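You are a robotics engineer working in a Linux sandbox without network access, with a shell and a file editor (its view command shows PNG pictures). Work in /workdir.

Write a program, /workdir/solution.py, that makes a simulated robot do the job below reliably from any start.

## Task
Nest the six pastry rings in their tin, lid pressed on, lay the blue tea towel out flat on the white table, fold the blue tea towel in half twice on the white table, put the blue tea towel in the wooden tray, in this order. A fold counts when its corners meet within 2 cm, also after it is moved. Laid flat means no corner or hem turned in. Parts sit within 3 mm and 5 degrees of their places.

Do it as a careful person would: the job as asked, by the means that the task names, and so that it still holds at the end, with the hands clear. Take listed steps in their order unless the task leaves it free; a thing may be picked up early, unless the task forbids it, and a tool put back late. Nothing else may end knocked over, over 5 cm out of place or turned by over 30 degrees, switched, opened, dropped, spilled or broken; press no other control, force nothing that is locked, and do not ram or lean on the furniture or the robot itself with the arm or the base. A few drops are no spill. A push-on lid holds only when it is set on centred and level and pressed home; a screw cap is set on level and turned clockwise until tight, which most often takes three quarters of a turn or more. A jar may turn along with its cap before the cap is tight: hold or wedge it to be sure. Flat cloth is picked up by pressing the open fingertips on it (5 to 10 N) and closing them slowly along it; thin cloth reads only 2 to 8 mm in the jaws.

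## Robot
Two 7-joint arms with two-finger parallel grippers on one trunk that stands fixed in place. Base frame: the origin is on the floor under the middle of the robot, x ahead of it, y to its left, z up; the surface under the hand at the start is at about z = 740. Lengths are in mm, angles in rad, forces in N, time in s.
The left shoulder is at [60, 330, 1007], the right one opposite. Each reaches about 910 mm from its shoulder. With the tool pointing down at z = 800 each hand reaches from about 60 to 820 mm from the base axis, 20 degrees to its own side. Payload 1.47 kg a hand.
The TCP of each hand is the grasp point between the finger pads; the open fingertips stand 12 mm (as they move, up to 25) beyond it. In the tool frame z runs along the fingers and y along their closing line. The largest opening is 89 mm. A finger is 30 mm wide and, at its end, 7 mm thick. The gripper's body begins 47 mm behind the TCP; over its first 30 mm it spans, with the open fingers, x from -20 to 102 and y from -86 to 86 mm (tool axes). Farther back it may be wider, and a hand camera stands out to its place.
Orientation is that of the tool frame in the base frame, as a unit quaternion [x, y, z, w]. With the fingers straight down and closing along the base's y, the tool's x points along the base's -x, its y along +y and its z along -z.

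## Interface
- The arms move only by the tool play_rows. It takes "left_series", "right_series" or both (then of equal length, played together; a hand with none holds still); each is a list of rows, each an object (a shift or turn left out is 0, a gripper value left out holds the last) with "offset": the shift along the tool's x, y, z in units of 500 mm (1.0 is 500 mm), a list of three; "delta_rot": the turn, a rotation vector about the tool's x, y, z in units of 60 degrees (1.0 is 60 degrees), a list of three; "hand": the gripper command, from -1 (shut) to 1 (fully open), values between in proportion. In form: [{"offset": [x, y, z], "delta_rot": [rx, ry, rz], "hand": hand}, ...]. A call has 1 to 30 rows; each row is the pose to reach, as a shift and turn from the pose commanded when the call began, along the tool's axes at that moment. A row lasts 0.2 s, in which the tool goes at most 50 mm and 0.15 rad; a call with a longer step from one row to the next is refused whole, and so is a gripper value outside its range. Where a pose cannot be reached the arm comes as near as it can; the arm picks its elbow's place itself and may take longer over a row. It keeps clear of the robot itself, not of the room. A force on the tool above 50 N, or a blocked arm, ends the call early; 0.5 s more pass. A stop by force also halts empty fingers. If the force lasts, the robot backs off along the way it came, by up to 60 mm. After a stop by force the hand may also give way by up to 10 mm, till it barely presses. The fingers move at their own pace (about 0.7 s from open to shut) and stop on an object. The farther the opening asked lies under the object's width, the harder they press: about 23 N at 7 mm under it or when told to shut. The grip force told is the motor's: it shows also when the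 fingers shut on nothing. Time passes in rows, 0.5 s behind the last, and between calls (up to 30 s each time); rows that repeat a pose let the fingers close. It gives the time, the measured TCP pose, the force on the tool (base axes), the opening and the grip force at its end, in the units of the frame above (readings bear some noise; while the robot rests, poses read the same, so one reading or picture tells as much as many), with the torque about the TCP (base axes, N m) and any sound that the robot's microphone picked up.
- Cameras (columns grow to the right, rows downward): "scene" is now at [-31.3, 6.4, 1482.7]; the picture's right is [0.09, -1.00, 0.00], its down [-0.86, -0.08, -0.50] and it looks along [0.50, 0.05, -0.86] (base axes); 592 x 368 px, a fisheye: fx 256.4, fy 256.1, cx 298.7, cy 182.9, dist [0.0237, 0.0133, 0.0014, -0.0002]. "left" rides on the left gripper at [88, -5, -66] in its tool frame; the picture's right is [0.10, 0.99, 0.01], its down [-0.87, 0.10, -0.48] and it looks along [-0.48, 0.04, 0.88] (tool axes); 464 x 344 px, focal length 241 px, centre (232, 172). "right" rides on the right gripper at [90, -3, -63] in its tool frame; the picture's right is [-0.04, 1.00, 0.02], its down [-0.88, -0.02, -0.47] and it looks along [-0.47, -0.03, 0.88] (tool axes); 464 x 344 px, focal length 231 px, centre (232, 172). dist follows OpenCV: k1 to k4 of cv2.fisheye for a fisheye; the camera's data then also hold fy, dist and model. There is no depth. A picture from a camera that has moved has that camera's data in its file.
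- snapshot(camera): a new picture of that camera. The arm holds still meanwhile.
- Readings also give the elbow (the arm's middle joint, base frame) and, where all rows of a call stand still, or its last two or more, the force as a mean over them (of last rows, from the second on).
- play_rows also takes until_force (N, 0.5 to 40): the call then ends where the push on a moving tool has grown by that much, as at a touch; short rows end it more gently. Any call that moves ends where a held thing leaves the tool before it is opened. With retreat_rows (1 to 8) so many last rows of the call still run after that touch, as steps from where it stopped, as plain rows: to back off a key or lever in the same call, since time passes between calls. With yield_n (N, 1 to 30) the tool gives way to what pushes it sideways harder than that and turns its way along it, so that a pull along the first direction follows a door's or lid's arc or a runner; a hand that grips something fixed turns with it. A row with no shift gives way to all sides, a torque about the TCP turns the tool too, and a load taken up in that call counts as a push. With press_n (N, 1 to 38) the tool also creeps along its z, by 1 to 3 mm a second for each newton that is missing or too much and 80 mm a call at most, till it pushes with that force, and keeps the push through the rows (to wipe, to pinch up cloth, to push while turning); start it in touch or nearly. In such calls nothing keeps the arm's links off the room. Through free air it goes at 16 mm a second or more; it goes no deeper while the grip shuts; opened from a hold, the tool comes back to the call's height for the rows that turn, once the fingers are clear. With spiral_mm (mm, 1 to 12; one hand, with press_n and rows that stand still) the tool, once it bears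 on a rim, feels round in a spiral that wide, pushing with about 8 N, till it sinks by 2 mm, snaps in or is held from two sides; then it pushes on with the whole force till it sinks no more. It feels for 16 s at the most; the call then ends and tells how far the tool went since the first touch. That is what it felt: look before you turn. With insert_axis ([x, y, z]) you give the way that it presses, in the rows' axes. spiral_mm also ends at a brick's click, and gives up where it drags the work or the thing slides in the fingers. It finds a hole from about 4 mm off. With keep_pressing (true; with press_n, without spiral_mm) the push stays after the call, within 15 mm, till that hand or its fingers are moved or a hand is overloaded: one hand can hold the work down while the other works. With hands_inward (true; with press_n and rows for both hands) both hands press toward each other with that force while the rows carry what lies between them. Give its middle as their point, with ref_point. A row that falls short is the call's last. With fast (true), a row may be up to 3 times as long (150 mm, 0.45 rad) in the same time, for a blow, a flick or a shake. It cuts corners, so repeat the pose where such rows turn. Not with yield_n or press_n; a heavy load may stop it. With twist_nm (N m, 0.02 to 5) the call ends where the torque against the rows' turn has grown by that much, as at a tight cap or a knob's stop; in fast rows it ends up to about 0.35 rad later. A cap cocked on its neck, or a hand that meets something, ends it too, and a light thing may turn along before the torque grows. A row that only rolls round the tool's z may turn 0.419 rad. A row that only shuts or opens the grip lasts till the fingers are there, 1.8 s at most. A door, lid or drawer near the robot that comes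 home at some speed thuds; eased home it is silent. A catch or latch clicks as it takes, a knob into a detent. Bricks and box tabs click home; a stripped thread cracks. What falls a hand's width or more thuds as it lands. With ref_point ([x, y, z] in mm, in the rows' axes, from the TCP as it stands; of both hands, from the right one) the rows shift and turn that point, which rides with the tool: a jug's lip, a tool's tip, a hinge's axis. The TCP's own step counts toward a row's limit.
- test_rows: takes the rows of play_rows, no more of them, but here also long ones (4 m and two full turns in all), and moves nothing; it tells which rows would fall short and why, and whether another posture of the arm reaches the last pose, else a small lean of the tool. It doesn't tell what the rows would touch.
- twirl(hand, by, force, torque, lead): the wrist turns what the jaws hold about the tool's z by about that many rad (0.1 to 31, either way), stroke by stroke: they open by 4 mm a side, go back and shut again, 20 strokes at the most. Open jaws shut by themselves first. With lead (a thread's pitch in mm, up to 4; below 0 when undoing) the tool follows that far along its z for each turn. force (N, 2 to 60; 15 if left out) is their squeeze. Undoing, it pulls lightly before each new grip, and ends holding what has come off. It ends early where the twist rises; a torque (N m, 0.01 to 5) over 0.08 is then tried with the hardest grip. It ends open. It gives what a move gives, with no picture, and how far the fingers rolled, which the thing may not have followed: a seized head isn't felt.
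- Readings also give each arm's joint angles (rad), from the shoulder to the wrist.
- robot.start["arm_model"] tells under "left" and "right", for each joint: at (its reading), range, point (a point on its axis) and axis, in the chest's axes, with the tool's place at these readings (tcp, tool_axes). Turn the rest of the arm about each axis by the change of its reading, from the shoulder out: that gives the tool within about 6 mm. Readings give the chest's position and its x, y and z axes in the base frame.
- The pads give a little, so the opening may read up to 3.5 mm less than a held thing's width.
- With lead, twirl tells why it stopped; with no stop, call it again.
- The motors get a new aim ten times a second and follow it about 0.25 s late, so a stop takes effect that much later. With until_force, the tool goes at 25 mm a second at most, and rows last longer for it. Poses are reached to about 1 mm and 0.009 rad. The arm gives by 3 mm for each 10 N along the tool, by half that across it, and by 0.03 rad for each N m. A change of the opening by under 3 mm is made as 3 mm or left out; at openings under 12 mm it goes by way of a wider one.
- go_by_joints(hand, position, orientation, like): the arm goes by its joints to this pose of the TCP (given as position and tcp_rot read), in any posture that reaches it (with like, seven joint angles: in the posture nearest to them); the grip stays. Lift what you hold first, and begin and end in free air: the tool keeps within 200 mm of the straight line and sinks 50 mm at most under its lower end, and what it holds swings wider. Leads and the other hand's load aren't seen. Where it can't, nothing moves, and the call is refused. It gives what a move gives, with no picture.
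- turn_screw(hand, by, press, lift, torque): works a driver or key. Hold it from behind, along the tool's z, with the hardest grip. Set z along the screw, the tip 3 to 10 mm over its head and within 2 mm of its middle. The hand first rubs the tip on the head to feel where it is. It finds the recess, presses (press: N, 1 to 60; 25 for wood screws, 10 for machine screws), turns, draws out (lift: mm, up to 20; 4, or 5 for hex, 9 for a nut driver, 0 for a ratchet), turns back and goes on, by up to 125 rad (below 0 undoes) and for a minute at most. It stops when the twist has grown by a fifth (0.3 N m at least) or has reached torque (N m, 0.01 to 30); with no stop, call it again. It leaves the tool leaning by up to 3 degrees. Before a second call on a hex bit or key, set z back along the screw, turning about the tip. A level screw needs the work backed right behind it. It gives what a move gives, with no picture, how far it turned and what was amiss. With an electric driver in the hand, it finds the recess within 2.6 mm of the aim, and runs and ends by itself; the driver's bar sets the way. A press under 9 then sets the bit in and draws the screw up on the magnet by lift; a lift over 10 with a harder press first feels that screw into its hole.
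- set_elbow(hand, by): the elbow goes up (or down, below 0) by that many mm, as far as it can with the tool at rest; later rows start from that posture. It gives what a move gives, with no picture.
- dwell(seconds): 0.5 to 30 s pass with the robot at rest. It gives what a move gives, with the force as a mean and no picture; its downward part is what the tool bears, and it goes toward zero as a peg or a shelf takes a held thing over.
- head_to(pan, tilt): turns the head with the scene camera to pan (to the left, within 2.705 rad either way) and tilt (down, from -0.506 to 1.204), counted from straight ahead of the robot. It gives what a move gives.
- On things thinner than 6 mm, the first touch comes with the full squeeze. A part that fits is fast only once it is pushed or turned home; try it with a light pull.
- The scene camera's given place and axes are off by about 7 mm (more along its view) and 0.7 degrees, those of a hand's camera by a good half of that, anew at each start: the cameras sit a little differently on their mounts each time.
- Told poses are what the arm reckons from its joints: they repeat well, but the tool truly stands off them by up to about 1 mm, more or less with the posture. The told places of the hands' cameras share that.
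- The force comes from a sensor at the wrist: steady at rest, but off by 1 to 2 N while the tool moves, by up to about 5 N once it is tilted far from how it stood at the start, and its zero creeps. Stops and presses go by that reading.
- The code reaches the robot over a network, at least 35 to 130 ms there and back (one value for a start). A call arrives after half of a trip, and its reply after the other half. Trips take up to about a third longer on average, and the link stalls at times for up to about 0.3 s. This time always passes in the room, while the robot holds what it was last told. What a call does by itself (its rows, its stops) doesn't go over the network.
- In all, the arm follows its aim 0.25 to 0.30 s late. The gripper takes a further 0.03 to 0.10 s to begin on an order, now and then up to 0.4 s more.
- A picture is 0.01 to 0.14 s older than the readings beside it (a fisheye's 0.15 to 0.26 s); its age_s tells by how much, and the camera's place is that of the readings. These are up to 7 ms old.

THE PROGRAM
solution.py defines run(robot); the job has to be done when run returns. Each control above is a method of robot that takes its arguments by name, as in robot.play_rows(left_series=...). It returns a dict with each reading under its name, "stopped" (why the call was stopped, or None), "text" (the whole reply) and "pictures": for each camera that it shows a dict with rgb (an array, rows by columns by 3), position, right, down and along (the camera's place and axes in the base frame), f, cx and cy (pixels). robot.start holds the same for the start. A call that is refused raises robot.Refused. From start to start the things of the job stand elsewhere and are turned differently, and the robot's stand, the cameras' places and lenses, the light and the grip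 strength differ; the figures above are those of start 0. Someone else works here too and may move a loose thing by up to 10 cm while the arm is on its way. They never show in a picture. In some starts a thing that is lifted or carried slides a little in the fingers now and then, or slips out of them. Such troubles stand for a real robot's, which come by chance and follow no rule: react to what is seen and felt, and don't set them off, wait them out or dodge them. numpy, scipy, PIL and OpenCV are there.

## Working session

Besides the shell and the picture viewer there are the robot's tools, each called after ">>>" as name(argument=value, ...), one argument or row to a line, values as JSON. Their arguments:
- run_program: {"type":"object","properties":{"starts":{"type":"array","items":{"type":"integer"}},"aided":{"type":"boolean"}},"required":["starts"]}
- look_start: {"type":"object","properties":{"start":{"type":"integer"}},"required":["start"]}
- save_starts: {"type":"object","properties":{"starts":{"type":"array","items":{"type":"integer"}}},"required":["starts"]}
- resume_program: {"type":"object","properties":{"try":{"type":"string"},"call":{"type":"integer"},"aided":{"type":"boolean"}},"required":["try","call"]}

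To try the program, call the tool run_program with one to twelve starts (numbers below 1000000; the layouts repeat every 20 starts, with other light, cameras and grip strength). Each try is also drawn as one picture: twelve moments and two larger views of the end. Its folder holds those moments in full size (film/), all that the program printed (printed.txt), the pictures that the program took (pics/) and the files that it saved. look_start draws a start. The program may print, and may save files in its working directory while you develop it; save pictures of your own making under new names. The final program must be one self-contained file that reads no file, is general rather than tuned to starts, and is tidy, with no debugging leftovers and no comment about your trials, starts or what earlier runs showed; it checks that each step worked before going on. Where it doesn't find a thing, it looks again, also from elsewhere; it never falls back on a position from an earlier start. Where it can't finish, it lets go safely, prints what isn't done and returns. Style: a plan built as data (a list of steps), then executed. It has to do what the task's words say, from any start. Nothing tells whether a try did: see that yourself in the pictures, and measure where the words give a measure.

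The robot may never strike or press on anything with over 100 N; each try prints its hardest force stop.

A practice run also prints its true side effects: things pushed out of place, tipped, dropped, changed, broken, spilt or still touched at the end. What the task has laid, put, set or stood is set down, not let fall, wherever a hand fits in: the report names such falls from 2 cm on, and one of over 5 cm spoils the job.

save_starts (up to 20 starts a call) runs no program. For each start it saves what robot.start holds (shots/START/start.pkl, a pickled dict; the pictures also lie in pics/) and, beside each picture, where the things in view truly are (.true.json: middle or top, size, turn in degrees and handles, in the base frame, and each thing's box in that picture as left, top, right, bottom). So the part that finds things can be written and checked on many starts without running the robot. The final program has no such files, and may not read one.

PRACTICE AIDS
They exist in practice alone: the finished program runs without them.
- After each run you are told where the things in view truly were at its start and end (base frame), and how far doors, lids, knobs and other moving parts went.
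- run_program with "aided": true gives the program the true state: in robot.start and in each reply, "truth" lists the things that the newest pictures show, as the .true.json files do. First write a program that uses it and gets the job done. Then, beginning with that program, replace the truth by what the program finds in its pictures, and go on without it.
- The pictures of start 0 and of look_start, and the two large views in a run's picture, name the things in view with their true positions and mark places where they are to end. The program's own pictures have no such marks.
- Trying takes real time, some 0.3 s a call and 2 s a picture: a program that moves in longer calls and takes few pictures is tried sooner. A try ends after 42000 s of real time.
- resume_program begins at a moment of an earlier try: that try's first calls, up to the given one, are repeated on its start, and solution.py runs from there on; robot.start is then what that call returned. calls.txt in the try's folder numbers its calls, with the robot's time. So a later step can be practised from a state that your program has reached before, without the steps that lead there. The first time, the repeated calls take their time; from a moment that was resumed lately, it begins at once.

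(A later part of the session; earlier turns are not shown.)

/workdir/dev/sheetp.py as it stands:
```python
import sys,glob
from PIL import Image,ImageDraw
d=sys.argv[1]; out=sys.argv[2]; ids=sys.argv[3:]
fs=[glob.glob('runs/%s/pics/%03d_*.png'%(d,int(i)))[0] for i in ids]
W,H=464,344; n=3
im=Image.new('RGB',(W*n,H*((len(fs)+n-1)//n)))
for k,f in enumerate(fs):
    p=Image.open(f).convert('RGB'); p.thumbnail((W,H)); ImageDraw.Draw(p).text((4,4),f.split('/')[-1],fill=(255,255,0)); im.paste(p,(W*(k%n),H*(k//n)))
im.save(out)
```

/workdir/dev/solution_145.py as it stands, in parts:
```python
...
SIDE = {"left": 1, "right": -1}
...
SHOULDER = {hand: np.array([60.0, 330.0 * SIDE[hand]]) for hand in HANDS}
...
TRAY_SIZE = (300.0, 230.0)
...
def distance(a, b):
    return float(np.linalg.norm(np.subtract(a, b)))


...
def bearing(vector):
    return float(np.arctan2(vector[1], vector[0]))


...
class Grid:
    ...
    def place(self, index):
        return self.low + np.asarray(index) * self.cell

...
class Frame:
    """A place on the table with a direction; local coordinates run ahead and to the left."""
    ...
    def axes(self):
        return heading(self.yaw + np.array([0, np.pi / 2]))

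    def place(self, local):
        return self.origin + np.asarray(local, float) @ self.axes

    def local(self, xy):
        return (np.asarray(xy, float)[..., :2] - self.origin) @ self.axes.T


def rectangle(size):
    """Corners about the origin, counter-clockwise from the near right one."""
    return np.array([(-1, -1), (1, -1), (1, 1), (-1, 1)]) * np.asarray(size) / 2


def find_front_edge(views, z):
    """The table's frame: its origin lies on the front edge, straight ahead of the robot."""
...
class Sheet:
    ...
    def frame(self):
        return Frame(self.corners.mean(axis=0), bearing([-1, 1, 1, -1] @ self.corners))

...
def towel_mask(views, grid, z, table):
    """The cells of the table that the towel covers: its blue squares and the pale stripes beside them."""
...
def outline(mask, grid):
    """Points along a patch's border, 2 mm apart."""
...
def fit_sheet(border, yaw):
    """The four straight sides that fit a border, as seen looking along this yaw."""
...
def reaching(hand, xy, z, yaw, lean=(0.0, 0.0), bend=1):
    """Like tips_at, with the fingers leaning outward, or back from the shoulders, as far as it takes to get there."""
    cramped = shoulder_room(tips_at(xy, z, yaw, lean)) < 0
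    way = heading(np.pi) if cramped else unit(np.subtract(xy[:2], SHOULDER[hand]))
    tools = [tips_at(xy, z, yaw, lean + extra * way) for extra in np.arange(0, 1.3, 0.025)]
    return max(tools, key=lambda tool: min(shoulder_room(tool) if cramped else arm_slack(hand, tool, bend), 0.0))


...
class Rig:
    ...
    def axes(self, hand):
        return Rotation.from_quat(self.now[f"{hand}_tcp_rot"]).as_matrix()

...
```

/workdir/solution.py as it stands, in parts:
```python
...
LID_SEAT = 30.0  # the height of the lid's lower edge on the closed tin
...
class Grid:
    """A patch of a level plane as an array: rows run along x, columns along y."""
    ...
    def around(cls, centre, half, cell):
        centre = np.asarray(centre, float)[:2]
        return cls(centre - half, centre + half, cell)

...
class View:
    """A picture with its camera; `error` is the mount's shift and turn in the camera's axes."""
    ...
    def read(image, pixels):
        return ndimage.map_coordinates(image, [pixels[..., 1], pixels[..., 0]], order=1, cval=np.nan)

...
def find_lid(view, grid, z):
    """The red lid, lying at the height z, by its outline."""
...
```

```bash
cd /workdir && cmp solution.py dev/solution_145.py && cat > dev/tinpos.py <<'E'
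import sys,glob,json,numpy as np
from PIL import Image
exec(open('dev/solution_145.py').read())
def load(f):
    p=json.load(open(f[:-4]+'.json')); p['rgb']=np.array(Image.open(f).convert('RGB')); return View(p)
d,z,x,y=sys.argv[1],*map(float,sys.argv[2:5])
for i in sys.argv[5:]:
    f=glob.glob('runs/%s/pics/%03d_*.png'%(d,int(i)))[0]; v=load(f)
    lid=find_lid(v,Grid.around((x,y),150,1.0),z+LID_SEAT)
    print(f.split('/')[-1],lid.centre.round(1),round(lid.score,2))
E
grep -n "^def find_lid" -A28 solution.py; python dev/tinpos.py 145_start251 733 513 174 165 167 179 188 197 201 219 241 242 262 269 281 312 316
```

```text
376:def find_lid(view, grid, z):
377-    """The red lid, lying at the height z, by its outline."""
378-    red, _ = view.tints()
379-    redness, seen = view.sample(at(grid.xy, z + LID_HEIGHT / 2), red)
380-    depth = ndimage.distance_transform_edt(np.pad((redness > 0.35) & seen, 1))[1:-1, 1:-1] * grid.cell
381-    centre, score = grid.place(np.unravel_index(depth.argmax(), depth.shape)), 0.0
382-    if depth.max() > 0.7 * LID_RADIUS:
383-        far_side = DIRECTIONS @ (centre - view.position[:2]) + LID_RADIUS > 0
384-        for reach in (5.0, 2.0):
385-            rise = radial_rise(view, -red, centre, LID_RADIUS, z + LID_HEIGHT * far_side[:, None])
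386-            centre, score = trace_circle(rise, centre, reach=reach)
387-    return Part(centre, LID_RADIUS, 2 * score)
388-
389-
390-def find_tubes(view, grid, foot, top, radii):
391-    scores = tube_scores(view, grid, foot, top, radii)
392-    best = ndimage.maximum_filter(scores, (1, int(31 / grid.cell), int(31 / grid.cell)))
393-    peaks = np.argwhere((scores > 0.5) & (scores == best) & (scores > best.max(axis=0) - 0.25))
394-    return [Part(grid.place(index), radii[size], float(scores[size][tuple(index)])) for size, *index in peaks]
395-
396-
397-def find_toppled(views, places, z, radius):
398-    """Of these places, the one that looks most like a ring lying on its side; and the yaw of its axis."""
399-    arch = radius * (heading(np.linspace(0, np.pi, 7)) + (0, 1))
400-    points = np.array([[(along, *point) for along in (-out, out) for point in arch] for out in (RING_HEIGHT / 2, 7)])
401-    ways = np.stack([np.cross(points[0] - (0, 0, radius), (1, 0, 0)) / radius, np.tile((1, 0, 0), (2 * len(arch), 1))])
402-    yaws = np.arange(0, np.pi, np.pi / 16)
403-    scores, looks = np.zeros((len(yaws), len(places), 2)), np.full((len(places), 1), 0.3)
404-    for view in views:
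165_scene.png [523.  193.2] 0.55
167_right.png [507. 141.] 0.0
179_right.png [363.  24.] 0.0
188_right.png [363.  24.] 0.0
197_left.png [516.5 169.8] 0.81
201_left.png [515.2 170.3] 1.07
219_right.png [513.8 174.8] 1.18
241_left.png [513.1 175.6] 0.91
242_right.png [363.  24.] 0.0
262_left.png [514.4 176.7] 0.86
269_left.png [514.2 176. ] 0.86
281_left.png [514.1 176.4] 0.85
312_left.png [513.9 176.3] 0.86
316_left.png [514.  176.5] 0.85
```

```bash
cd /workdir && ls runs/145_start250/pics | grep png | tail -70 | tr '\n' ' '; echo; ls runs/145_start252/pics | grep png | tr '\n' ' '; sed -n 880,905p solution.py
```

```text
520_left.png 521_right.png 524_left.png 525_right.png 527_left.png 528_right.png 530_left.png 531_right.png 539_left.png 540_right.png 542_left.png 543_right.png 553_left.png 554_right.png 556_left.png 557_right.png 565_left.png 566_right.png 568_left.png 569_right.png 578_scene.png 580_right.png 583_left.png 584_right.png 587_left.png 588_right.png 590_left.png 591_right.png 593_left.png 594_right.png 602_left.png 603_right.png 605_left.png 606_right.png 616_left.png 617_right.png 619_left.png 620_right.png 628_left.png 629_right.png 631_left.png 632_right.png 640_scene.png 642_right.png 645_left.png 646_right.png 649_left.png 650_right.png 652_left.png 653_right.png 655_left.png 656_right.png 664_left.png 665_right.png 667_left.png 668_right.png 678_left.png 679_right.png 681_left.png 682_right.png 690_left.png 691_right.png 693_left.png 694_right.png 702_scene.png 704_right.png 707_left.png 708_right.png 711_left.png 712_right.png 
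000_left.png 000_right.png 000_scene.png 006_scene.png 007_scene.png 009_right.png 012_left.png 013_right.png 015_left.png 016_right.png 018_left.png 019_right.png 022_left.png 023_right.png 025_left.png 026_right.png 028_left.png 029_right.png 032_left.png 033_right.png 046_left.png 048_left.png 052_right.png 067_left.png 069_left.png 071_left.png 080_left.png 082_left.png 084_left.png 087_left.png 092_right.png 105_left.png 107_left.png 114_left.png 120_left.png 122_left.png 129_left.png 135_left.png 137_left.png 144_left.png 150_left.png 152_left.png 159_left.png 164_left.png 168_right.png 180_left.png 187_left.png 192_left.png 194_left.png 201_left.png 207_left.png 209_left.png 215_left.png 225_scene.png 227_right.png 230_right.png 238_left.png 242_left.png 246_left.png 257_left.png 258_right.png 262_scene.png 264_right.png 268_left.png 276_right.png 279_right.png 282_right.png 290_scene.png 295_left.png 297_left.png 307_right.png 310_right.png 312_right.png 321_scene.png 326_left.png 328_left.png 339_right.png 342_right.png 344_right.png 352_scene.png 357_left.png 359_left.png 377_left.png 378_right.png 380_left.png 381_right.png 384_scene.png 386_right.png 388_right.png 396_right.png 404_left.png 407_left.png 409_left.png 417_scene.png 422_left.png 424_left.png 436_scene.png 444_left.png 445_right.png 458_left.png 459_right.png 464_left.png 465_right.png 476_left.png 477_right.png 483_left.png 484_right.png 486_left.png 487_right.png 489_right.png 491_right.png 497_right.png 499_right.png 501_right.png 503_right.png 506_left.png 508_left.png 519_left.png 521_left.png 538_left.png 540_left.png 543_left.png 544_right.png 548_left.png 549_right.png 552_left.png 553_right.png 567_left.png 568_right.png 580_left.png 581_right.png 594_left.png 595_right.png 600_left.png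 601_right.png 614_left.png 615_right.png 621_left.png 622_right.png 624_left.png 625_right.png 627_right.png 629_right.png 631_right.png 633_right.png 635_left.png 637_left.png 644_left.png 645_right.png 647_left.png 648_right.png 659_left.png 660_right.png 662_left.png 663_right.png 668_left.png 669_right.png 686_left.png 687_right.png 689_left.png 690_right.png 705_right.png 713_left.png 714_right.png 717_left.png 718_right.png 727_left.png 728_right.png 731_left.png 732_right.png 736_scene.png 738_right.png 746_right.png 773_right.png 781_scene.png 783_right.png 785_scene.png 787_right.png 795_right.png 798_scene.png 800_right.png 
SWEEPS = ((90, 240), (170, 350), (20, 290))  # depths behind the front edge at which the hands look
CLEAR = 115.0  # a TCP this far over the table passes over everything on it
TRUNK_ROOM = 205.0  # a TCP this far ahead passes the trunk


class Bench:
    """The table and where things stand on it."""

    def __init__(self, robot):
        self.rig = Rig(robot)
        self.z = ROUGH_TABLE_Z
        self.grid = Grid((150, -750), (1050, 750), 5.0)
        self.cloth = np.zeros(self.grid.shape, bool)
        self.table = self.tray = self.tin = None
        self.parts = []

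    def travel(self, goals, **options):
        """Go to these poses over the things on the table."""
        ways = {}
        for hand, goal in goals.items():
            ways[hand] = np.array([self.rig.aim[hand], goal, goal])
            ways[hand][:2, [0, 2]] = np.maximum(ways[hand][:2, [0, 2]], (TRUNK_ROOM, self.z + CLEAR))
        if not self.rig.move(ways, **options):
            raise Stuck("an arm did not get to its place")
```

```bash
cd /workdir && cat > dev/lanestat.py <<'E'
import glob,re,ast,numpy as np
exec(open('dev/solution_145.py').read())
for f in sorted(glob.glob('runs/1[1-4]*/log.txt')):
    L=open(f).read().splitlines()
    s=[l for l in L if l.startswith('STATE')]
    if not s: continue
    s=ast.literal_eval(s[0].split(' ',2)[2])
    table=Frame(np.array(s['table'][0]),s['table'][1]); tray=Frame(np.array(s['tray'][0]),s['tray'][1]); tin=np.array(s['tin'])
    left=table.local(tin)[1]-37; right=table.local(tray.place(rectangle(TRAY_SIZE)))[:,1].max()
    lane=Frame(table.place((0,max((left+right)/2,left-220))),table.yaw)
    sh=[l for l in L if l.startswith('< sheet (., 0) ')]
    if not sh: continue
    c=lane.local(np.array(ast.literal_eval(re.search(r'Sheet\((\[\[.*?\]\])',sh[-1]).group(1)),float))
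    t=lane.local(tin); edge=np.interp(t[0],c[[3,2],0],c[[3,2],1])
    print(f.split('/')[1],'lane %.0f tin depth %.0f near off %.0f far off %.0f gap to lid %.0f'%(left-right,t[0],c[[0,3],1].mean(),c[[1,2],1].mean(),t[1]-37-edge))
E
python dev/lanestat.py | sort -k3 -n | awk '{print}' | head -70
```

```text
111_start171 lane 372 tin depth 238 near off -1 far off -3 gap to lid 24
133_start311 lane 385 tin depth 238 near off -14 far off -0 gap to lid 37
110_start151 lane 387 tin depth 237 near off 10 far off 12 gap to lid 19
111_start175 lane 388 tin depth 243 near off -13 far off 2 gap to lid 34
110_start155 lane 389 tin depth 245 near off 4 far off 4 gap to lid 25
140_start233 lane 400 tin depth 258 near off -6 far off -1 gap to lid 39
133_start213 lane 402 tin depth 257 near off -15 far off -2 gap to lid 44
140_start235 lane 402 tin depth 242 near off -7 far off 1 gap to lid 42
137_start304 lane 406 tin depth 245 near off 38 far off 14 gap to lid 11
138_start304 lane 406 tin depth 245 near off 32 far off 9 gap to lid 17
111_start153 lane 407 tin depth 259 near off 2 far off 5 gap to lid 34
140_start224 lane 407 tin depth 245 near off -12 far off 3 gap to lid 43
111_start164 lane 412 tin depth 245 near off 36 far off 10 gap to lid 18
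110_start144 lane 415 tin depth 246 near off 11 far off 4 gap to lid 36
110_start149 lane 418 tin depth 232 near off -18 far off -1 gap to lid 55
133_start309 lane 418 tin depth 232 near off 21 far off -1 gap to lid 33
111_start169 lane 420 tin depth 234 near off 5 far off 7 gap to lid 41
133_start219 lane 421 tin depth 236 near off -12 far off 4 gap to lid 51
111_start160 lane 422 tin depth 253 near off 5 far off -4 gap to lid 45
110_start139 lane 424 tin depth 234 near off -14 far off 4 gap to lid 53
110_start154 lane 425 tin depth 258 near off -23 far off -7 gap to lid 62
110_start161 lane 425 tin depth 259 near off -16 far off 15 gap to lid 50
140_start229 lane 426 tin depth 236 near off -13 far off -5 gap to lid 57
140_start320 lane 426 tin depth 254 near off -11 far off 1 gap to lid 54
140_start321 lane 431 tin depth 259 near off 14 far off 11 gap to lid 39
111_start181 lane 432 tin depth 260 near off -13 far off 1 gap to lid 56
133_start307 lane 432 tin depth 247 near off -2 far off 5 gap to lid 52
111_start167 lane 433 tin depth 243 near off -8 far off 2 gap to lid 56
140_start322 lane 434 tin depth 254 near off 15 far off 1 gap to lid 45
140_start319 lane 435 tin depth 235 near off -14 far off 2 gap to lid 61
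110_start147 lane 438 tin depth 245 near off 4 far off 2 gap to lid 52
140_start316 lane 438 tin depth 243 near off -17 far off 3 gap to lid 61
110_start145 lane 440 tin depth 256 near off -12 far off 2 gap to lid 62
133_start308 lane 441 tin depth 258 near off -7 far off 1 gap to lid 60
110_start142 lane 443 tin depth 255 near off -2 far off -5 gap to lid 60
133_start214 lane 443 tin depth 256 near off -18 far off 0 gap to lid 64
111_start158 lane 444 tin depth 238 near off -16 far off 5 gap to lid 60
133_start217 lane 444 tin depth 235 near off -12 far off 1 gap to lid 61
110_start146 lane 445 tin depth 261 near off -24 far off 1 gap to lid 67
133_start305 lane 445 tin depth 255 near off -9 far off 0 gap to lid 59
140_start317 lane 447 tin depth 236 near off -13 far off 1 gap to lid 61
140_start318 lane 447 tin depth 239 near off -6 far off 6 gap to lid 55
127_start206 lane 448 tin depth 265 near off -10 far off 1 gap to lid 59
133_start306 lane 453 tin depth 262 near off 20 far off 1 gap to lid 44
133_start310 lane 453 tin depth 254 near off -7 far off -1 gap to lid 59
140_start323 lane 455 tin depth 242 near off -7 far off -0 gap to lid 59
110_start143 lane 461 tin depth 242 near off -8 far off 3 gap to lid 60
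111_start150 lane 469 tin depth 256 near off -15 far off -5 gap to lid 66
116_start203 lane 472 tin depth 246 near off -8 far off 3 gap to lid 62
118_start203 lane 472 tin depth 246 near off -7 far off 3 gap to lid 61
125_start203 lane 472 tin depth 246 near off -15 far off 3 gap to lid 64
126_start203 lane 472 tin depth 246 near off 6 far off 44 gap to lid 37
111_start159 lane 500 tin depth 294 near off -11 far off 7 gap to lid 55
```

```bash
cd /workdir && ls runs/145_start250/pics | grep png | awk -F_ '$1>395 && $1<530' | tr '\n' ' '
```

```text
396_left.png 397_right.png 408_left.png 409_right.png 411_left.png 412_right.png 417_left.png 418_right.png 437_left.png 438_right.png 440_left.png 441_right.png 456_right.png 463_left.png 464_right.png 466_left.png 467_right.png 477_left.png 478_right.png 480_left.png 481_right.png 490_left.png 491_right.png 493_left.png 494_right.png 503_left.png 504_right.png 506_left.png 507_right.png 515_scene.png 517_right.png 520_left.png 521_right.png 524_left.png 525_right.png 527_left.png 528_right.png 
```

```bash
cd /workdir && python dev/sheetp.py 145_start250 view/a250.png 466 467 477 480 481 493 494 506 515 && python dev/sheetp.py 145_start252 view/a252.png 489 497 503 506 508 519 521 538 540 543 544 548
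```

```text
(no output)
```

View /workdir/view/a250.png

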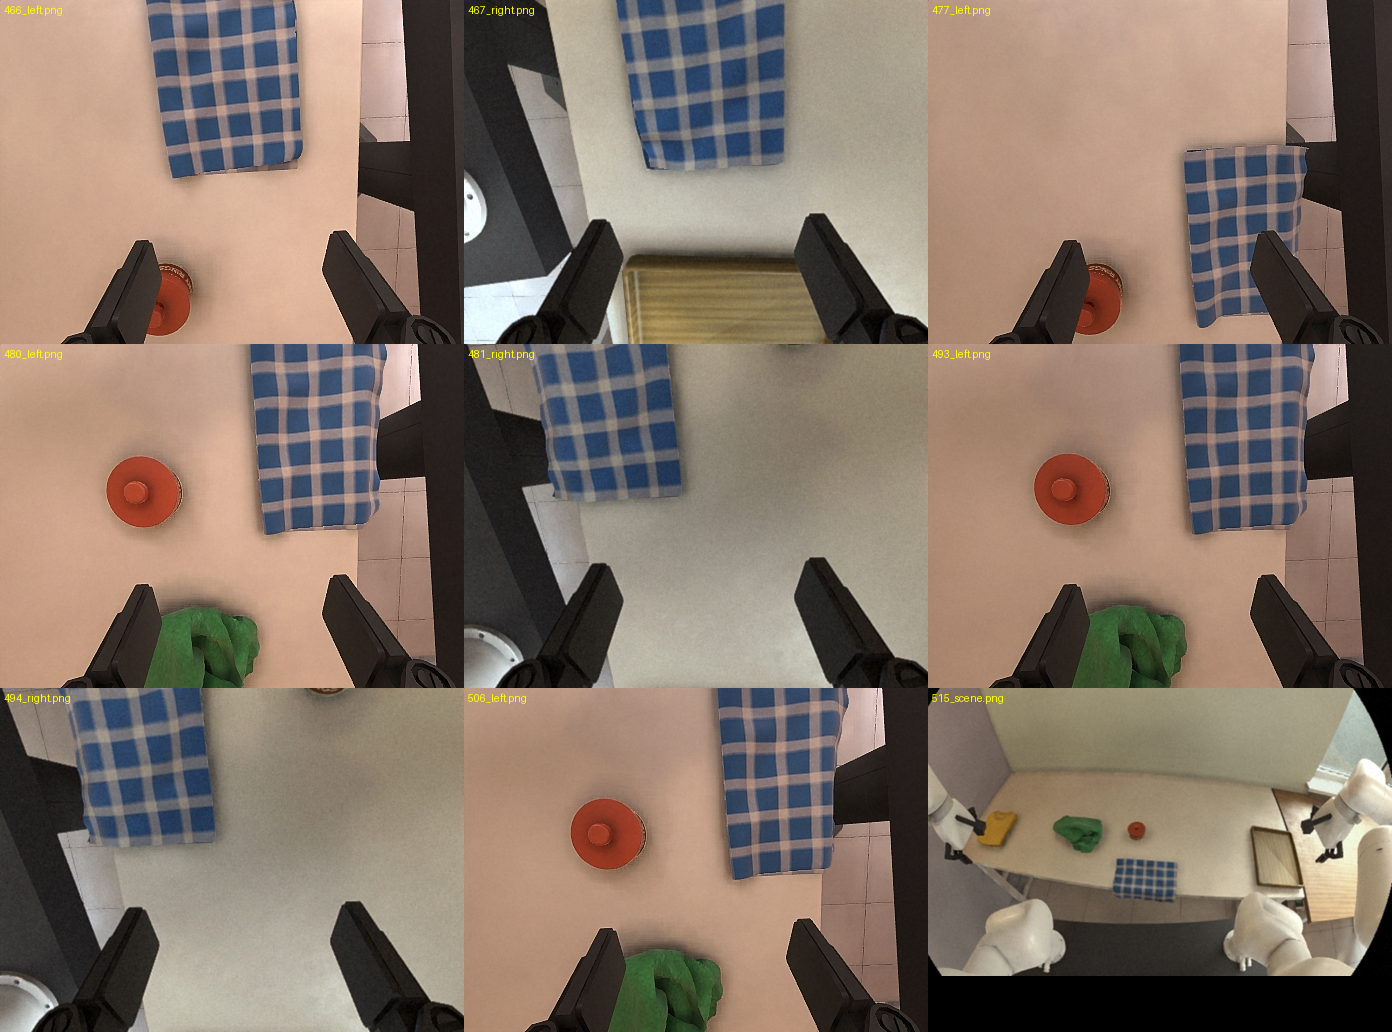

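```bash
cd /workdir && cat > dev/m250.py <<'E'
import sys,glob,json,numpy as np
from PIL import Image
exec(open('dev/solution_145.py').read())
d='145_start250'; z=733.
def load(i):
    f=glob.glob('runs/%s/pics/%03d_*.png'%(d,i))[0]
    p=json.load(open(f[:-4]+'.json')); p['rgb']=np.array(Image.open(f).convert('RGB')); return View(p)
ids=[int(f.split('/')[-1][:3]) for f in sorted(glob.glob('runs/%s/pics/0[1-3]*_[lr]*.png'%d))][3:15]
table=find_front_edge([load(i) for i in ids],z); print(table.origin,np.degrees(table.yaw))
for i in (466,480,493,506,530,542,556,568):
    views=[load(i),load(i+1)]
    grid=Grid.around(table.place((250,-100)),380,1.5)
    s=fit_sheet(outline(towel_mask(views,grid,z+3,table),grid),table.yaw)
    c=table.local(s.corners); print(i,c.round().tolist(),'overhang',(163-c[[1,2],0]).round(),'yaw %.1f'%np.degrees(s.frame.yaw-table.yaw))
E
python dev/m250.py; python - <<'E'
import glob,re,ast,numpy as np
exec(open('/workdir/dev/solution_145.py').read())
for f in sorted(glob.glob('/workdir/runs/1[34]*/log.txt')):
    L=open(f).read().splitlines()
    s=[l for l in L if l.startswith('STATE')]
    if not s: continue
    s=ast.literal_eval(s[0].split(' ',2)[2]); table=Frame(np.array(s['table'][0]),s['table'][1])
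    out=[]
    for k in (1,2):
        out.append([(-table.local(np.array(ast.literal_eval(re.search(r'Sheet\((\[\[.*?\]\])',l).group(1)),float))[[0,3],0]).round().astype(int).tolist() for l in L if l.startswith('< sheet (., %d, 20)'%k)][1:])
    print(f.split('/')[-2],*out,sep='   |  ')
E
```

```text
[292.   0.] -7.75
466 [[80.0, -330.0], [259.0, -324.0], [243.0, -94.0], [70.0, -108.0]] overhang [-96. -80.] yaw 3.3
480 [[1.0, -121.0], [134.0, -120.0], [121.0, 110.0], [1.0, 105.0]] overhang [29. 42.] yaw 1.4
493 [[1.0, -118.0], [133.0, -118.0], [121.0, 114.0], [1.0, 107.0]] overhang [30. 42.] yaw 1.7
506 [[1.0, -121.0], [131.0, -116.0], [115.0, 113.0], [1.0, 107.0]] overhang [32. 48.] yaw 2.5
530 [[1.0, -120.0], [129.0, -117.0], [115.0, 112.0], [1.0, 107.0]] overhang [34. 48.] yaw 2.0
542 [[1.0, -117.0], [129.0, -118.0], [115.0, 112.0], [1.0, 107.0]] overhang [34. 48.] yaw 0.7
556 [[1.0, -119.0], [129.0, -118.0], [119.0, 112.0], [1.0, 108.0]] overhang [34. 44.] yaw 1.3
568 [[1.0, -120.0], [131.0, -117.0], [120.0, 112.0], [1.0, 107.0]] overhang [32. 43.] yaw 1.7
130_start221   |  []   |  []
131_start221   |  []   |  []
132_start221   |  []   |  []
133_start213   |  [[26, 23]]   |  [[21, 30]]
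133_start214   |  [[23, 25]]   |  [[17, 28]]
133_start217   |  [[25, 24]]   |  [[20, 26]]
133_start219   |  [[27, 22]]   |  [[23, 25]]
133_start304   |  []   |  []
133_start305   |  [[22, 25]]   |  [[17, 28]]
133_start306   |  [[28, 23]]   |  [[21, 32]]
133_start307   |  [[24, 24]]   |  [[21, 30]]
133_start308   |  [[24, 24]]   |  [[19, 30]]
133_start309   |  [[25, 24]]   |  [[21, 30]]
133_start310   |  [[24, 25]]   |  [[24, 24]]
133_start311   |  [[28, 24]]   |  [[21, 25]]
134_start304   |  []   |  []
135_start304   |  []   |  []
136_start304   |  []   |  []
137_start304   |  []   |  []
138_start304   |  [[24, 24]]   |  [[14, 32], [17, 34]]
140_start224   |  [[24, 23]]   |  [[21, 29]]
140_start229   |  [[28, 23]]   |  [[20, 29]]
140_start233   |  [[26, 24]]   |  [[22, 28]]
140_start235   |  [[26, 24], [-5, -1], [25, 24], [-1, -3], [26, 25]]   |  []
140_start316   |  [[24, 24]]   |  [[19, 30]]
140_start317   |  [[25, 27]]   |  [[25, 27]]
140_start318   |  [[24, 26]]   |  [[24, 27]]
140_start319   |  [[23, 24]]   |  [[16, 29]]
140_start320   |  [[24, 24]]   |  [[22, 26]]
140_start321   |  [[24, 25]]   |  [[23, 29]]
140_start322   |  [[24, 25]]   |  [[19, 29]]
140_start323   |  [[22, 25]]   |  [[27, 24]]
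144_start241   |  []   |  []
```

View /workdir/view/a252.png

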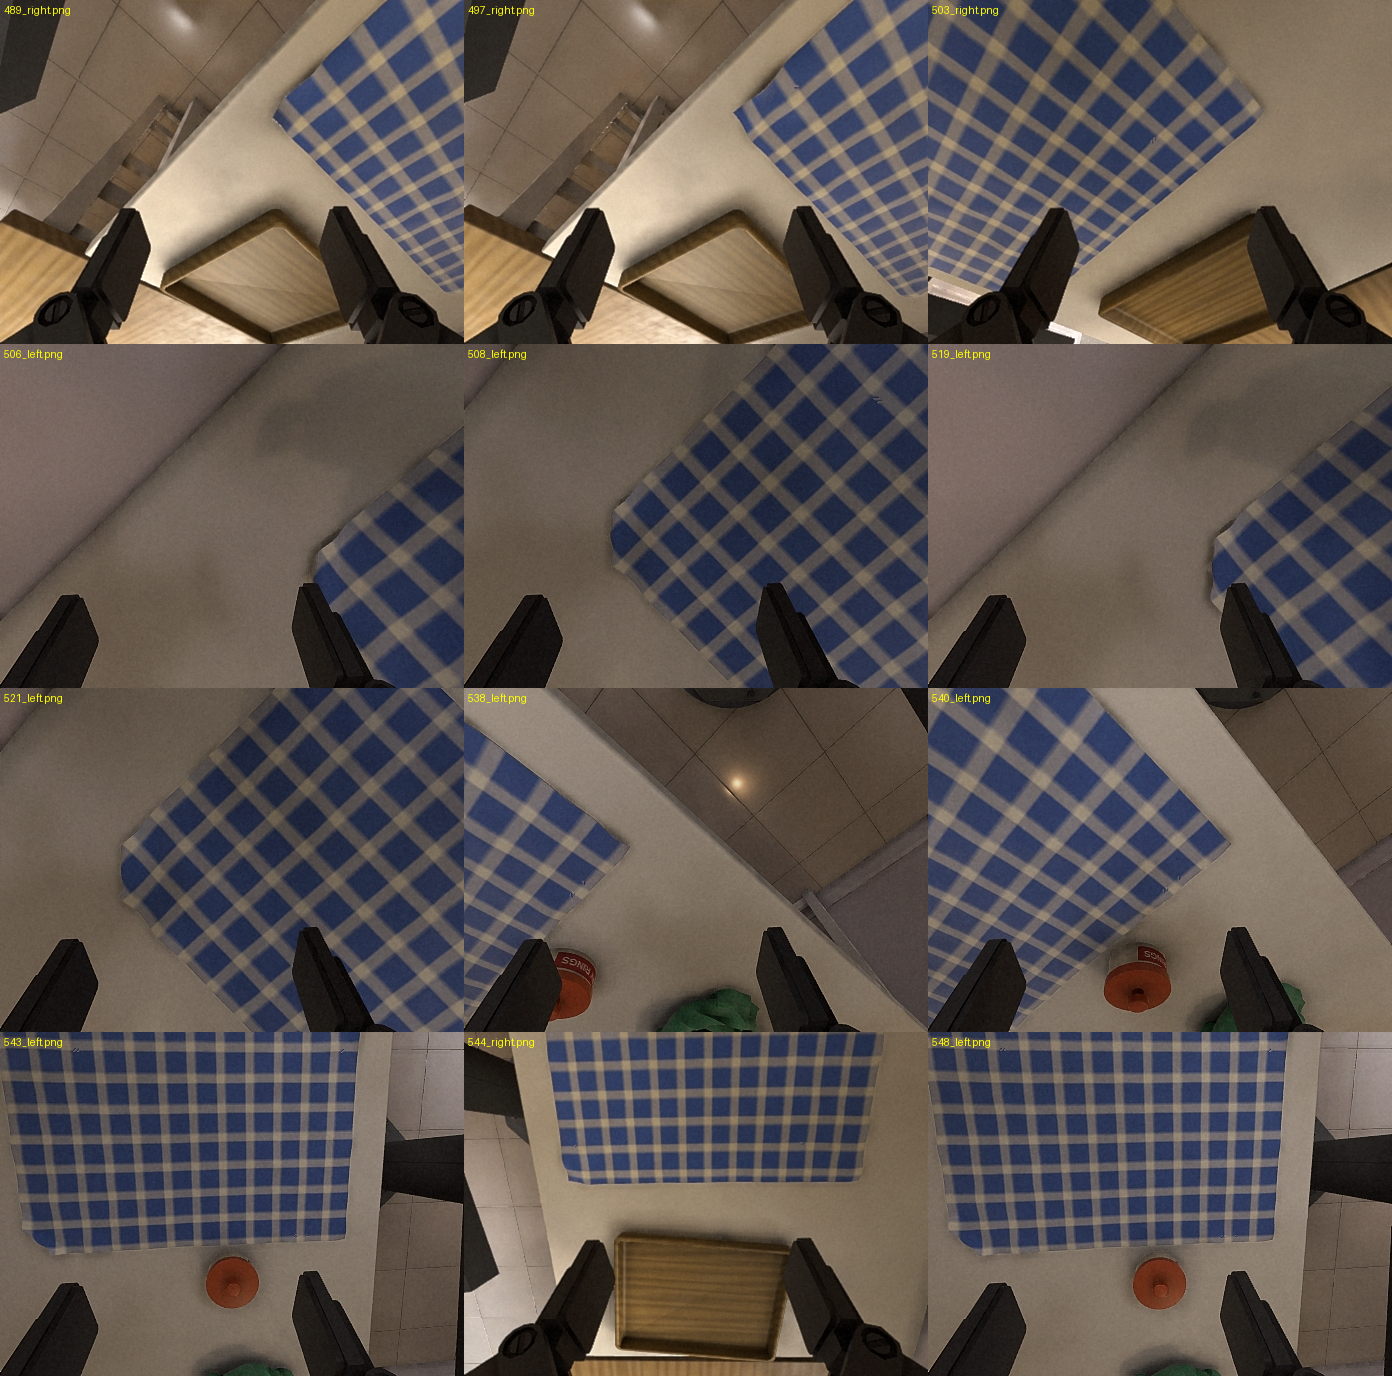

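```bash
cd /workdir && cat > dev/m252.py <<'E'
import sys,glob,json,numpy as np
from PIL import Image
exec(open('dev/solution_145.py').read())
d='145_start252'; z=736.
def load(i):
    f=glob.glob('runs/%s/pics/%03d_*.png'%(d,i))[0]
    p=json.load(open(f[:-4]+'.json')); p['rgb']=np.array(Image.open(f).convert('RGB')); return View(p)
ids=[int(f.split('/')[-1][:3]) for f in sorted(glob.glob('runs/%s/pics/0[1-3]*_[lr]*.png'%d))][2:14]
table=find_front_edge([load(i) for i in ids],z); print(table.origin,np.degrees(table.yaw))
for i in (458,464,486,543,594,600,624,644,647):
    views=[load(i),load(i+1)]
    grid=Grid.around(table.place((250,-100)),380,1.5)
    s=fit_sheet(outline(towel_mask(views,grid,z+3,table),grid),table.yaw)
    lid=find_lid(views[0],Grid.around((611,84),100,1.0),z+LID_SEAT)
    print(i,table.local(s.corners).round().tolist(),'blunt',s.blunt.round(),'lid',lid.centre.round())
    for k,h in ((1,'right'),(2,'left')):
        c=s.corners[k]; print('   ',h,c.round(),'reach %.0f'%distance(c,SHOULDER[h]),['%.2f'%np.linalg.norm(reaching(h,c,z,SIDE[h]*2.3,np.zeros(2),b)[4:]) for b in (1,-1)])
for i in (506,519,635,637):
    v=load(i); print(i,v.position,v.axes[2])
E
python dev/m252.py; grep -n "" runs/145_start252/calls.txt | awk -F: '{print $2}' | sed -n 545,600p | tr '\n' ';'; ls runs/145_start252/film; ls dev | tr '\n' ' ' | cut -c1-3000
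```

```text
[370.   0.] -5.5
458 [[31.0, -293.0], [505.0, -302.0], [518.0, 33.0], [53.0, 42.0]] blunt [ 5.  6. 20.  6.] lid [619.  85.]
    right [ 844. -349.] reach 784 ['0.30', '0.85']
    left [889. -16.] reach 899 ['1.00', '1.27']
464 [[8.0, -299.0], [479.0, -306.0], [494.0, 32.0], [23.0, 36.0]] blunt [ 1.  6. 20.  5.] lid [619.  84.]
    right [ 817. -351.] reach 757 ['0.17', '0.72']
    left [865. -16.] reach 876 ['0.95', '1.27']
486 [[28.0, -290.0], [499.0, -293.0], [506.0, 49.0], [39.0, 44.0]] blunt [ 1.  4. 20.  3.] lid [619.  85.]
    right [ 838. -339.] reach 778 ['0.27', '0.82']
    left [879.   0.] reach 883 ['1.00', '1.27']
543 [[46.0, -279.0], [519.0, -281.0], [533.0, 61.0], [60.0, 55.0]] blunt [ 9.  4. 22.  2.] lid [617.  81.]
    right [ 860. -329.] reach 800 ['0.37', '0.92']
    left [906.  10.] reach 905 ['1.00', '1.27']
594 [[22.0, -286.0], [495.0, -303.0], [511.0, 21.0], [60.0, 52.0]] blunt [11.  7. 13. 11.] lid [618.  81.]
    right [ 833. -349.] reach 774 ['0.25', '0.80']
    left [881. -28.] reach 895 ['1.00', '1.27']
600 [[3.0, -280.0], [471.0, -318.0], [509.0, 16.0], [40.0, 53.0]] blunt [ 6.  5.  2. 14.] lid [618.  81.]
    right [ 809. -362.] reach 749 ['0.15', '0.70']
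    left [879. -33.] reach 895 ['1.00', '1.27']
624 [[5.0, -280.0], [474.0, -322.0], [515.0, 14.0], [46.0, 55.0]] blunt [6. 4. 2. 7.] lid [621.  80.]
    right [ 811. -366.] reach 752 ['0.17', '0.70']
    left [884. -36.] reach 901 ['1.00', '1.27']
644 [[6.0, -279.0], [474.0, -322.0], [515.0, 14.0], [46.0, 54.0]] blunt [5. 3. 2. 7.] lid [622.  73.]
    right [ 811. -366.] reach 752 ['0.17', '0.70']
    left [884. -36.] reach 901 ['1.00', '1.27']
647 [[6.0, -280.0], [475.0, -322.0], [514.0, 13.0], [45.0, 55.0]] blunt [6. 3. 2. 7.] lid [622.  73.]
    right [ 812. -366.] reach 752 ['0.17', '0.72']
    left [883. -36.] reach 901 ['1.00', '1.27']
506 [860.1 -21.1 976.1] [ 0.3618  0.0645 -0.93  ]
519 [857.9 -21.9 977.5] [ 0.3643  0.0635 -0.9291]
635 [829.9 -49.6 961.5] [ 0.6402 -0.0197 -0.768 ]
637 [ 782.6 -137.9  977.4] [ 0.139   0.1072 -0.9845]
545 1027.8 s snapshot;546 1027.9 s snapshot;547 1031.4 s play_rows;548 1034.0 s play_rows;549 1035.1 s play_rows;550 1037.3 s play_rows;551 1037.4 s snapshot;552 1037.5 s snapshot;553 1041.5 s play_rows;554 1044.0 s play_rows;555 1046.2 s play_rows;556 1048.1 s play_rows;557 1050.4 s play_rows;558 1052.4 s play_rows;559 1057.7 s play_rows;560 1060.1 s play_rows;561 1063.2 s play_rows;562 1064.6 s play_rows;563 1067.0 s play_rows;564 1067.1 s snapshot;565 1067.2 s snapshot;566 1071.2 s play_rows;567 1073.6 s play_rows;568 1076.7 s play_rows;569 1078.1 s play_rows;570 1080.7 s play_rows;571 1080.8 s snapshot;572 1080.9 s snapshot;573 1082.3 s play_rows;574 1082.4 s snapshot;575 1082.5 s snapshot;576 1085.2 s play_rows;577 1085.3 s snapshot;578 1087.6 s play_rows;579 1087.7 s snapshot;580 1091.5 s play_rows;581 1091.6 s snapshot;582 1093.1 s play_rows;583 1093.2 s snapshot;584 1096.4 s play_rows;585 1096.5 s snapshot;586 1098.4 s play_rows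;587 1098.5 s snapshot;588 1101.4 s play_rows;589 1106.4 s play_rows;590 1110.3 s go_by_joints;591 1111.3 s set_elbow;592 1115.2 s play_rows;593 1116.7 s go_by_joints;594 1116.8 s snapshot;595 1116.9 s snapshot;596 1118.3 s play_rows;597 1118.4 s snapshot;598 1118.5 s snapshot;599 1121.7 s play_rows;600 1130.9 s play_rows;00_0s.png
01_44s.png
02_100s.png
03_167s.png
04_262s.png
05_394s.png
06_598s.png
07_732s.png
08_907s.png
09_1122s.png
10_1355s.png
11_1430s.png
base0.py base1.py cache_114_start200.pkl cache_114_start201.pkl cache_114_start202.pkl cache_114_start203.pkl cache_114_start204.pkl cache_114_start205.pkl cache_114_start206.pkl cache_114_start207.pkl cache_114_start208.pkl cache_114_start209.pkl cache_114_start210.pkl cache_114_start211.pkl cache_128_start213.pkl cache_128_start214.pkl cache_128_start217.pkl cache_128_start219.pkl cache_128_start221.pkl cache_142_start241.pkl cl.py common.py crop.py ed.py flat2.pkl g139.py g142.py geo.py hv.py lanes.py lanestat.py lay.py lay2.py lg.py lg.sh lim.py m250.py m252.py mk.sh mkres.sh mkx.sh mm.sh mont.py mos.py overview.py par.py pinches.py pm.py rl.py scan_layers.py sheetp.py sheets.pkl solution_114.py solution_128.py solution_139.py solution_142.py solution_145.py states114.py states128.py states133.py states142.py t1.py t10.py t11.py t11b.py t12.py t2.py t20.py t21.py t22.py t23.py t24.py t25.py t26.py t27.py t28.py t29.py t3.py t30.py t31.py t32.py t33.py t34.py t35.py t36.py t37.py t38.py t39.py t4.py t40.py t41.py t42.py t43.py t44.py t45.py t46.py t47.py t48.py t49.py t5.py t50.py t51.py t52.py t53.py t54.py t55.py t6.py t60.py t61.py t62.py t63.py t64.py t65.py t66.py t67.py t7.py t70.py t71.py t72.py t73.py t74.py t75.py t76.py t77.py t78.py t79.py t8.py t80.py t81.py t9.py t90.py t91.py t95.py t96.py t97.py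 t98.py t99.py t_cal.py t_cal2.py t_coarse.py t_mount.py tc.pkl tinpos.py top.py tv.py u1.py u2.py u3.py u4.py u5.py u6.py u7.py u8.py ua.py unused.py v.py v25.sh v_settle.py x1.py x10.py x11.py x11h.py x12.py x13.py x13h.py x14.py x15.py x15h.py x16.py x17.py x18.py x19.py x2.py x3.py x4.py x5.py x5h.py x6.py x7.py x8.py x9.py x_base.py y1.py y2.py y3.py y4.py y5.py y6.py y7.py y8.py y_base.py yr.py z1.py z10.py z11.py z12.py z13.py z14.py z15.py z16.py z17.py z18.py z19.py z2.py z20.py z21.py z22.py z23.py z24.py z25.py z26.py z27.py z28.py z29.py z3.py z30.py z31.py z32.py z33.py z34.py z35.py z36.py z4.py z40.py z41.py z5.py z6.py z7.py z8.py z9.py z_arch.py z_base.py z_flip.py z_funnel.py z_unc.py 
```

```bash
cd /workdir && python - <<'E'
import glob,re,ast,numpy as np
exec(open('/workdir/dev/solution_145.py').read())
R=[]
for f in sorted(glob.glob('/workdir/runs/1[1-4]*/log.txt')):
    L=open(f).read().splitlines()
    s=[l for l in L if l.startswith('STATE')]
    if not s: continue
    s=ast.literal_eval(s[0].split(' ',2)[2]); table=Frame(np.array(s['table'][0]),s['table'][1])
    ls=[l for l in L if l.startswith('< sheet (., 2, 20)')]
    if len(ls)<2: continue
    a,b=[table.local(np.array(ast.literal_eval(re.search(r'Sheet\((\[\[.*?\]\])',l).group(1)),float)) for l in ls[:2]]
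    m=re.search(r'TOWEL (\[\[.*?\]\])',ls[1]); t=np.array(ast.literal_eval(m.group(1)),float)
    dg=lambda v:np.degrees(bearing(v))
    row=[dg([-1,1,1,-1]@a),dg(a[3]-a[0])-90,dg(a[2]-a[1])-90,*(b[1:3].mean(0)-a[1:3].mean(0)),dg(b[2]-b[1])-90]
    R.append(row)
    print(f.split('/')[-2],'sides %5.1f near %5.1f far %5.1f move %4.0f %4.0f far after %5.1f'%tuple(row),'len',np.round([a[1,0]-a[0,0],a[2,0]-a[3,0]]),'over',-b[[0,3],0].round(),'true',-table.local(t)[:,0].round(),'low',round(t[:,2].min()-s['z']))
R=np.array(R); A=np.c_[R[:,[0,2,3,4]],np.ones(len(R))]; c=np.linalg.lstsq(A,R[:,5],rcond=None)[0]; print(c,(A@c-R[:,5]).std(),R[:,5].mean(),R[:,5].std())
E
```

```text
110_start139 sides  -1.4 near  -0.8 far  -1.3 move -112   84 far after   0.9 len [166. 168.] over [21. 24.] true [18. 24. 25. 23.] low -5
110_start142 sides -16.3 near -16.8 far -15.0 move -111   76 far after   2.5 len [165. 159.] over [21. 32.] true [18. 21. 25. 19.] low -10
110_start143 sides   0.5 near  -0.2 far   1.4 move -117  113 far after   0.4 len [172. 166.] over [24. 26.] true [24. 20. 26. 24.] low -7
110_start145 sides   8.1 near   8.2 far   8.9 move -112   95 far after   0.1 len [169. 166.] over [25. 26.] true [24. 21. 27. 24.] low -10
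110_start146 sides   2.1 near   1.8 far   2.3 move -119  120 far after   0.6 len [169. 167.] over [20. 22.] true [22. 23. 27. 23.] low -5
110_start147 sides  -3.7 near  -2.1 far  -0.9 move -110   27 far after   3.2 len [173. 168.] over [18. 31.] true [23. 19. 14. 19.] low -13
110_start151 sides   0.7 near   0.4 far   1.9 move -126   85 far after   1.5 len [173. 167.] over [25. 29.] true [25. 18. 27. 25.] low -7
110_start154 sides  -4.4 near  -4.2 far  -4.0 move -120  115 far after   0.0 len [168. 168.] over [25. 25.] true [25. 24. 28. 17.] low -8
110_start155 sides   6.6 near   6.3 far   7.0 move -119   21 far after   0.3 len [170. 168.] over [24. 26.] true [24. 15. 27. 19.] low -5
110_start161 sides  -6.3 near  -6.8 far  -6.0 move -117  165 far after  -0.1 len [170. 168.] over [25. 23.] true [24. 22. 30. 23.] low -3
111_start150 sides   2.2 near   1.7 far   3.4 move -112  215 far after   2.4 len [168. 162.] over [25. 35.] true [22. 19. 27. 20.] low -7
111_start153 sides  -3.0 near  -4.0 far  -3.5 move -109   30 far after  -0.3 len [170. 168.] over [25. 22.] true [23. 24. 28. 23.] low -6
111_start158 sides   3.4 near   0.7 far   2.7 move -114   -4 far after  -0.4 len [174. 166.] over [27. 26.] true [27. 16. 26. 27.] low -11
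111_start159 sides   3.9 near   2.6 far   3.1 move -113   12 far after  -0.1 len [171. 168.] over [24. 24.] true [22. 24. 28. 23.] low -10
111_start160 sides   1.4 near   1.1 far   2.0 move -116   20 far after   1.0 len [171. 167.] over [23. 27.] true [22. 21. 26. 25.] low -5
111_start164 sides   1.1 near   1.2 far   2.2 move -115  -25 far after   1.9 len [173. 169.] over [19. 27.] true [26. 20. 31. 28.] low -2
111_start167 sides   0.6 near  -0.8 far   0.4 move -113    1 far after  -0.3 len [170. 166.] over [28. 27.] true [25. 17. 23. 26.] low -11
111_start169 sides   3.7 near   3.3 far   4.3 move -117   79 far after   0.6 len [171. 166.] over [23. 26.] true [28. 20. 18. 25.] low -9
111_start171 sides   6.8 near   3.6 far   6.2 move -110   74 far after  -1.0 len [168. 157.] over [30. 25.] true [18. 27. 32. 17.] low -9
111_start175 sides   1.1 near   1.0 far   1.0 move -116   17 far after  -0.4 len [171. 170.] over [26. 24.] true [25. 15. 25. 24.] low -11
111_start181 sides   2.8 near   1.3 far   2.3 move -120  133 far after  -0.3 len [172. 168.] over [26. 25.] true [23. 21. 29. 19.] low -2
126_start203 sides   4.4 near   3.1 far   2.3 move -118  104 far after  -1.1 len [165. 168.] over [25. 20.] true [21. 18. 25. 23.] low -16
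127_start206 sides   3.1 near   3.1 far   3.5 move -115  118 far after   0.1 len [172. 170.] over [25. 25.] true [27. 11. 22. 27.] low -6
133_start213 sides  -1.8 near   0.4 far   0.6 move -115   36 far after   2.3 len [169. 168.] over [21. 30.] true [15.  8. 18. 12.] low 0
133_start214 sides   3.3 near   4.0 far   4.4 move -119  107 far after   2.5 len [170. 168.] over [17. 28.] true [18. 13. 17. 17.] low -8
133_start217 sides  -0.1 near   0.5 far   0.8 move -109   10 far after   1.2 len [170. 169.] over [20. 26.] true [20. 12. 18. 19.] low -5
133_start219 sides   1.9 near   0.8 far   0.7 move -111   84 far after   0.9 len [172. 172.] over [23. 25.] true [23. 18. 22. 26.] low -9
133_start305 sides  -0.5 near   0.8 far   1.1 move -110  118 far after   2.6 len [169. 167.] over [17. 28.] true [20. 15. 21. 20.] low -7
133_start306 sides  -0.7 near   3.6 far   1.8 move -107  148 far after   2.8 len [164. 171.] over [21. 32.] true [14.  7. 19. 10.] low -2
133_start307 sides   2.3 near   4.5 far   4.3 move -119   14 far after   2.2 len [168. 168.] over [21. 30.] true [19.  8. 21. 11.] low -1
133_start308 sides   3.6 near   4.7 far   5.6 move -124   93 far after   2.7 len [170. 166.] over [19. 30.] true [22. 21. 19. 17.] low -2
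133_start309 sides  -0.0 near   0.3 far   1.6 move -113   86 far after   2.6 len [174. 169.] over [21. 30.] true [18. 10. 15. 19.] low -1
133_start310 sides   0.7 near   1.2 far   0.5 move -112  197 far after   0.1 len [168. 170.] over [24. 24.] true [25. 23. 29. 23.] low -1
133_start311 sides   1.4 near   2.9 far   1.4 move -110   79 far after   1.3 len [162. 168.] over [21. 25.] true [15. 16. 19. 14.] low -6
138_start304 sides   2.6 near   6.5 far   6.0 move -105   -5 far after   4.1 len [172. 173.] over [14. 32.] true [14. 11.  7. 16.] low 0
140_start224 sides   4.1 near   4.3 far   5.1 move -118  -20 far after   2.2 len [173. 169.] over [21. 29.] true [20. 14. 18. 23.] low -1
140_start229 sides  -1.0 near   0.3 far   0.7 move -109   89 far after   2.1 len [169. 167.] over [20. 29.] true [18. 15. 13. 11.] low -8
140_start233 sides   1.8 near   2.7 far   3.5 move -115   32 far after   1.6 len [174. 170.] over [22. 28.] true [17. 10. 15. 20.] low -1
140_start316 sides   0.3 near   3.2 far   2.7 move -114  126 far after   2.5 len [169. 170.] over [19. 30.] true [19. 10. 18. 21.] low -1
140_start317 sides   0.4 near   2.0 far   1.2 move -111    9 far after   0.5 len [170. 173.] over [25. 27.] true [19. 11. 21. 18.] low -1
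140_start318 sides   0.3 near   1.4 far   1.4 move -106    5 far after   1.0 len [171. 171.] over [24. 27.] true [17.  6. 20. 18.] low -1
140_start319 sides   4.7 near   5.7 far   6.5 move -115   96 far after   2.8 len [171. 167.] over [16. 29.] true [15. 13. 17. 22.] low -2
140_start320 sides   6.7 near   9.3 far   8.3 move -109   40 far after   1.1 len [168. 170.] over [22. 26.] true [10. 21. 19. 11.] low 0
140_start321 sides   0.1 near   2.5 far   2.1 move -103  164 far after   1.3 len [169. 170.] over [23. 29.] true [17.  6. 10. 12.] low 0
140_start322 sides   3.0 near   4.0 far   5.0 move -116   39 far after   2.6 len [171. 166.] over [19. 29.] true [19. 13. 17. 22.] low 0
140_start323 sides   1.7 near  -1.2 far   0.3 move -102  116 far after  -1.0 len [174. 168.] over [27. 24.] true [24. 16. 26. 11.] low -3
[-9.75509078e-01  9.53132737e-01 -6.16217136e-03 -1.68142077e-04
 -2.71722285e-01] 0.6127166981694635 1.163254436528531 1.2793233599531035
```

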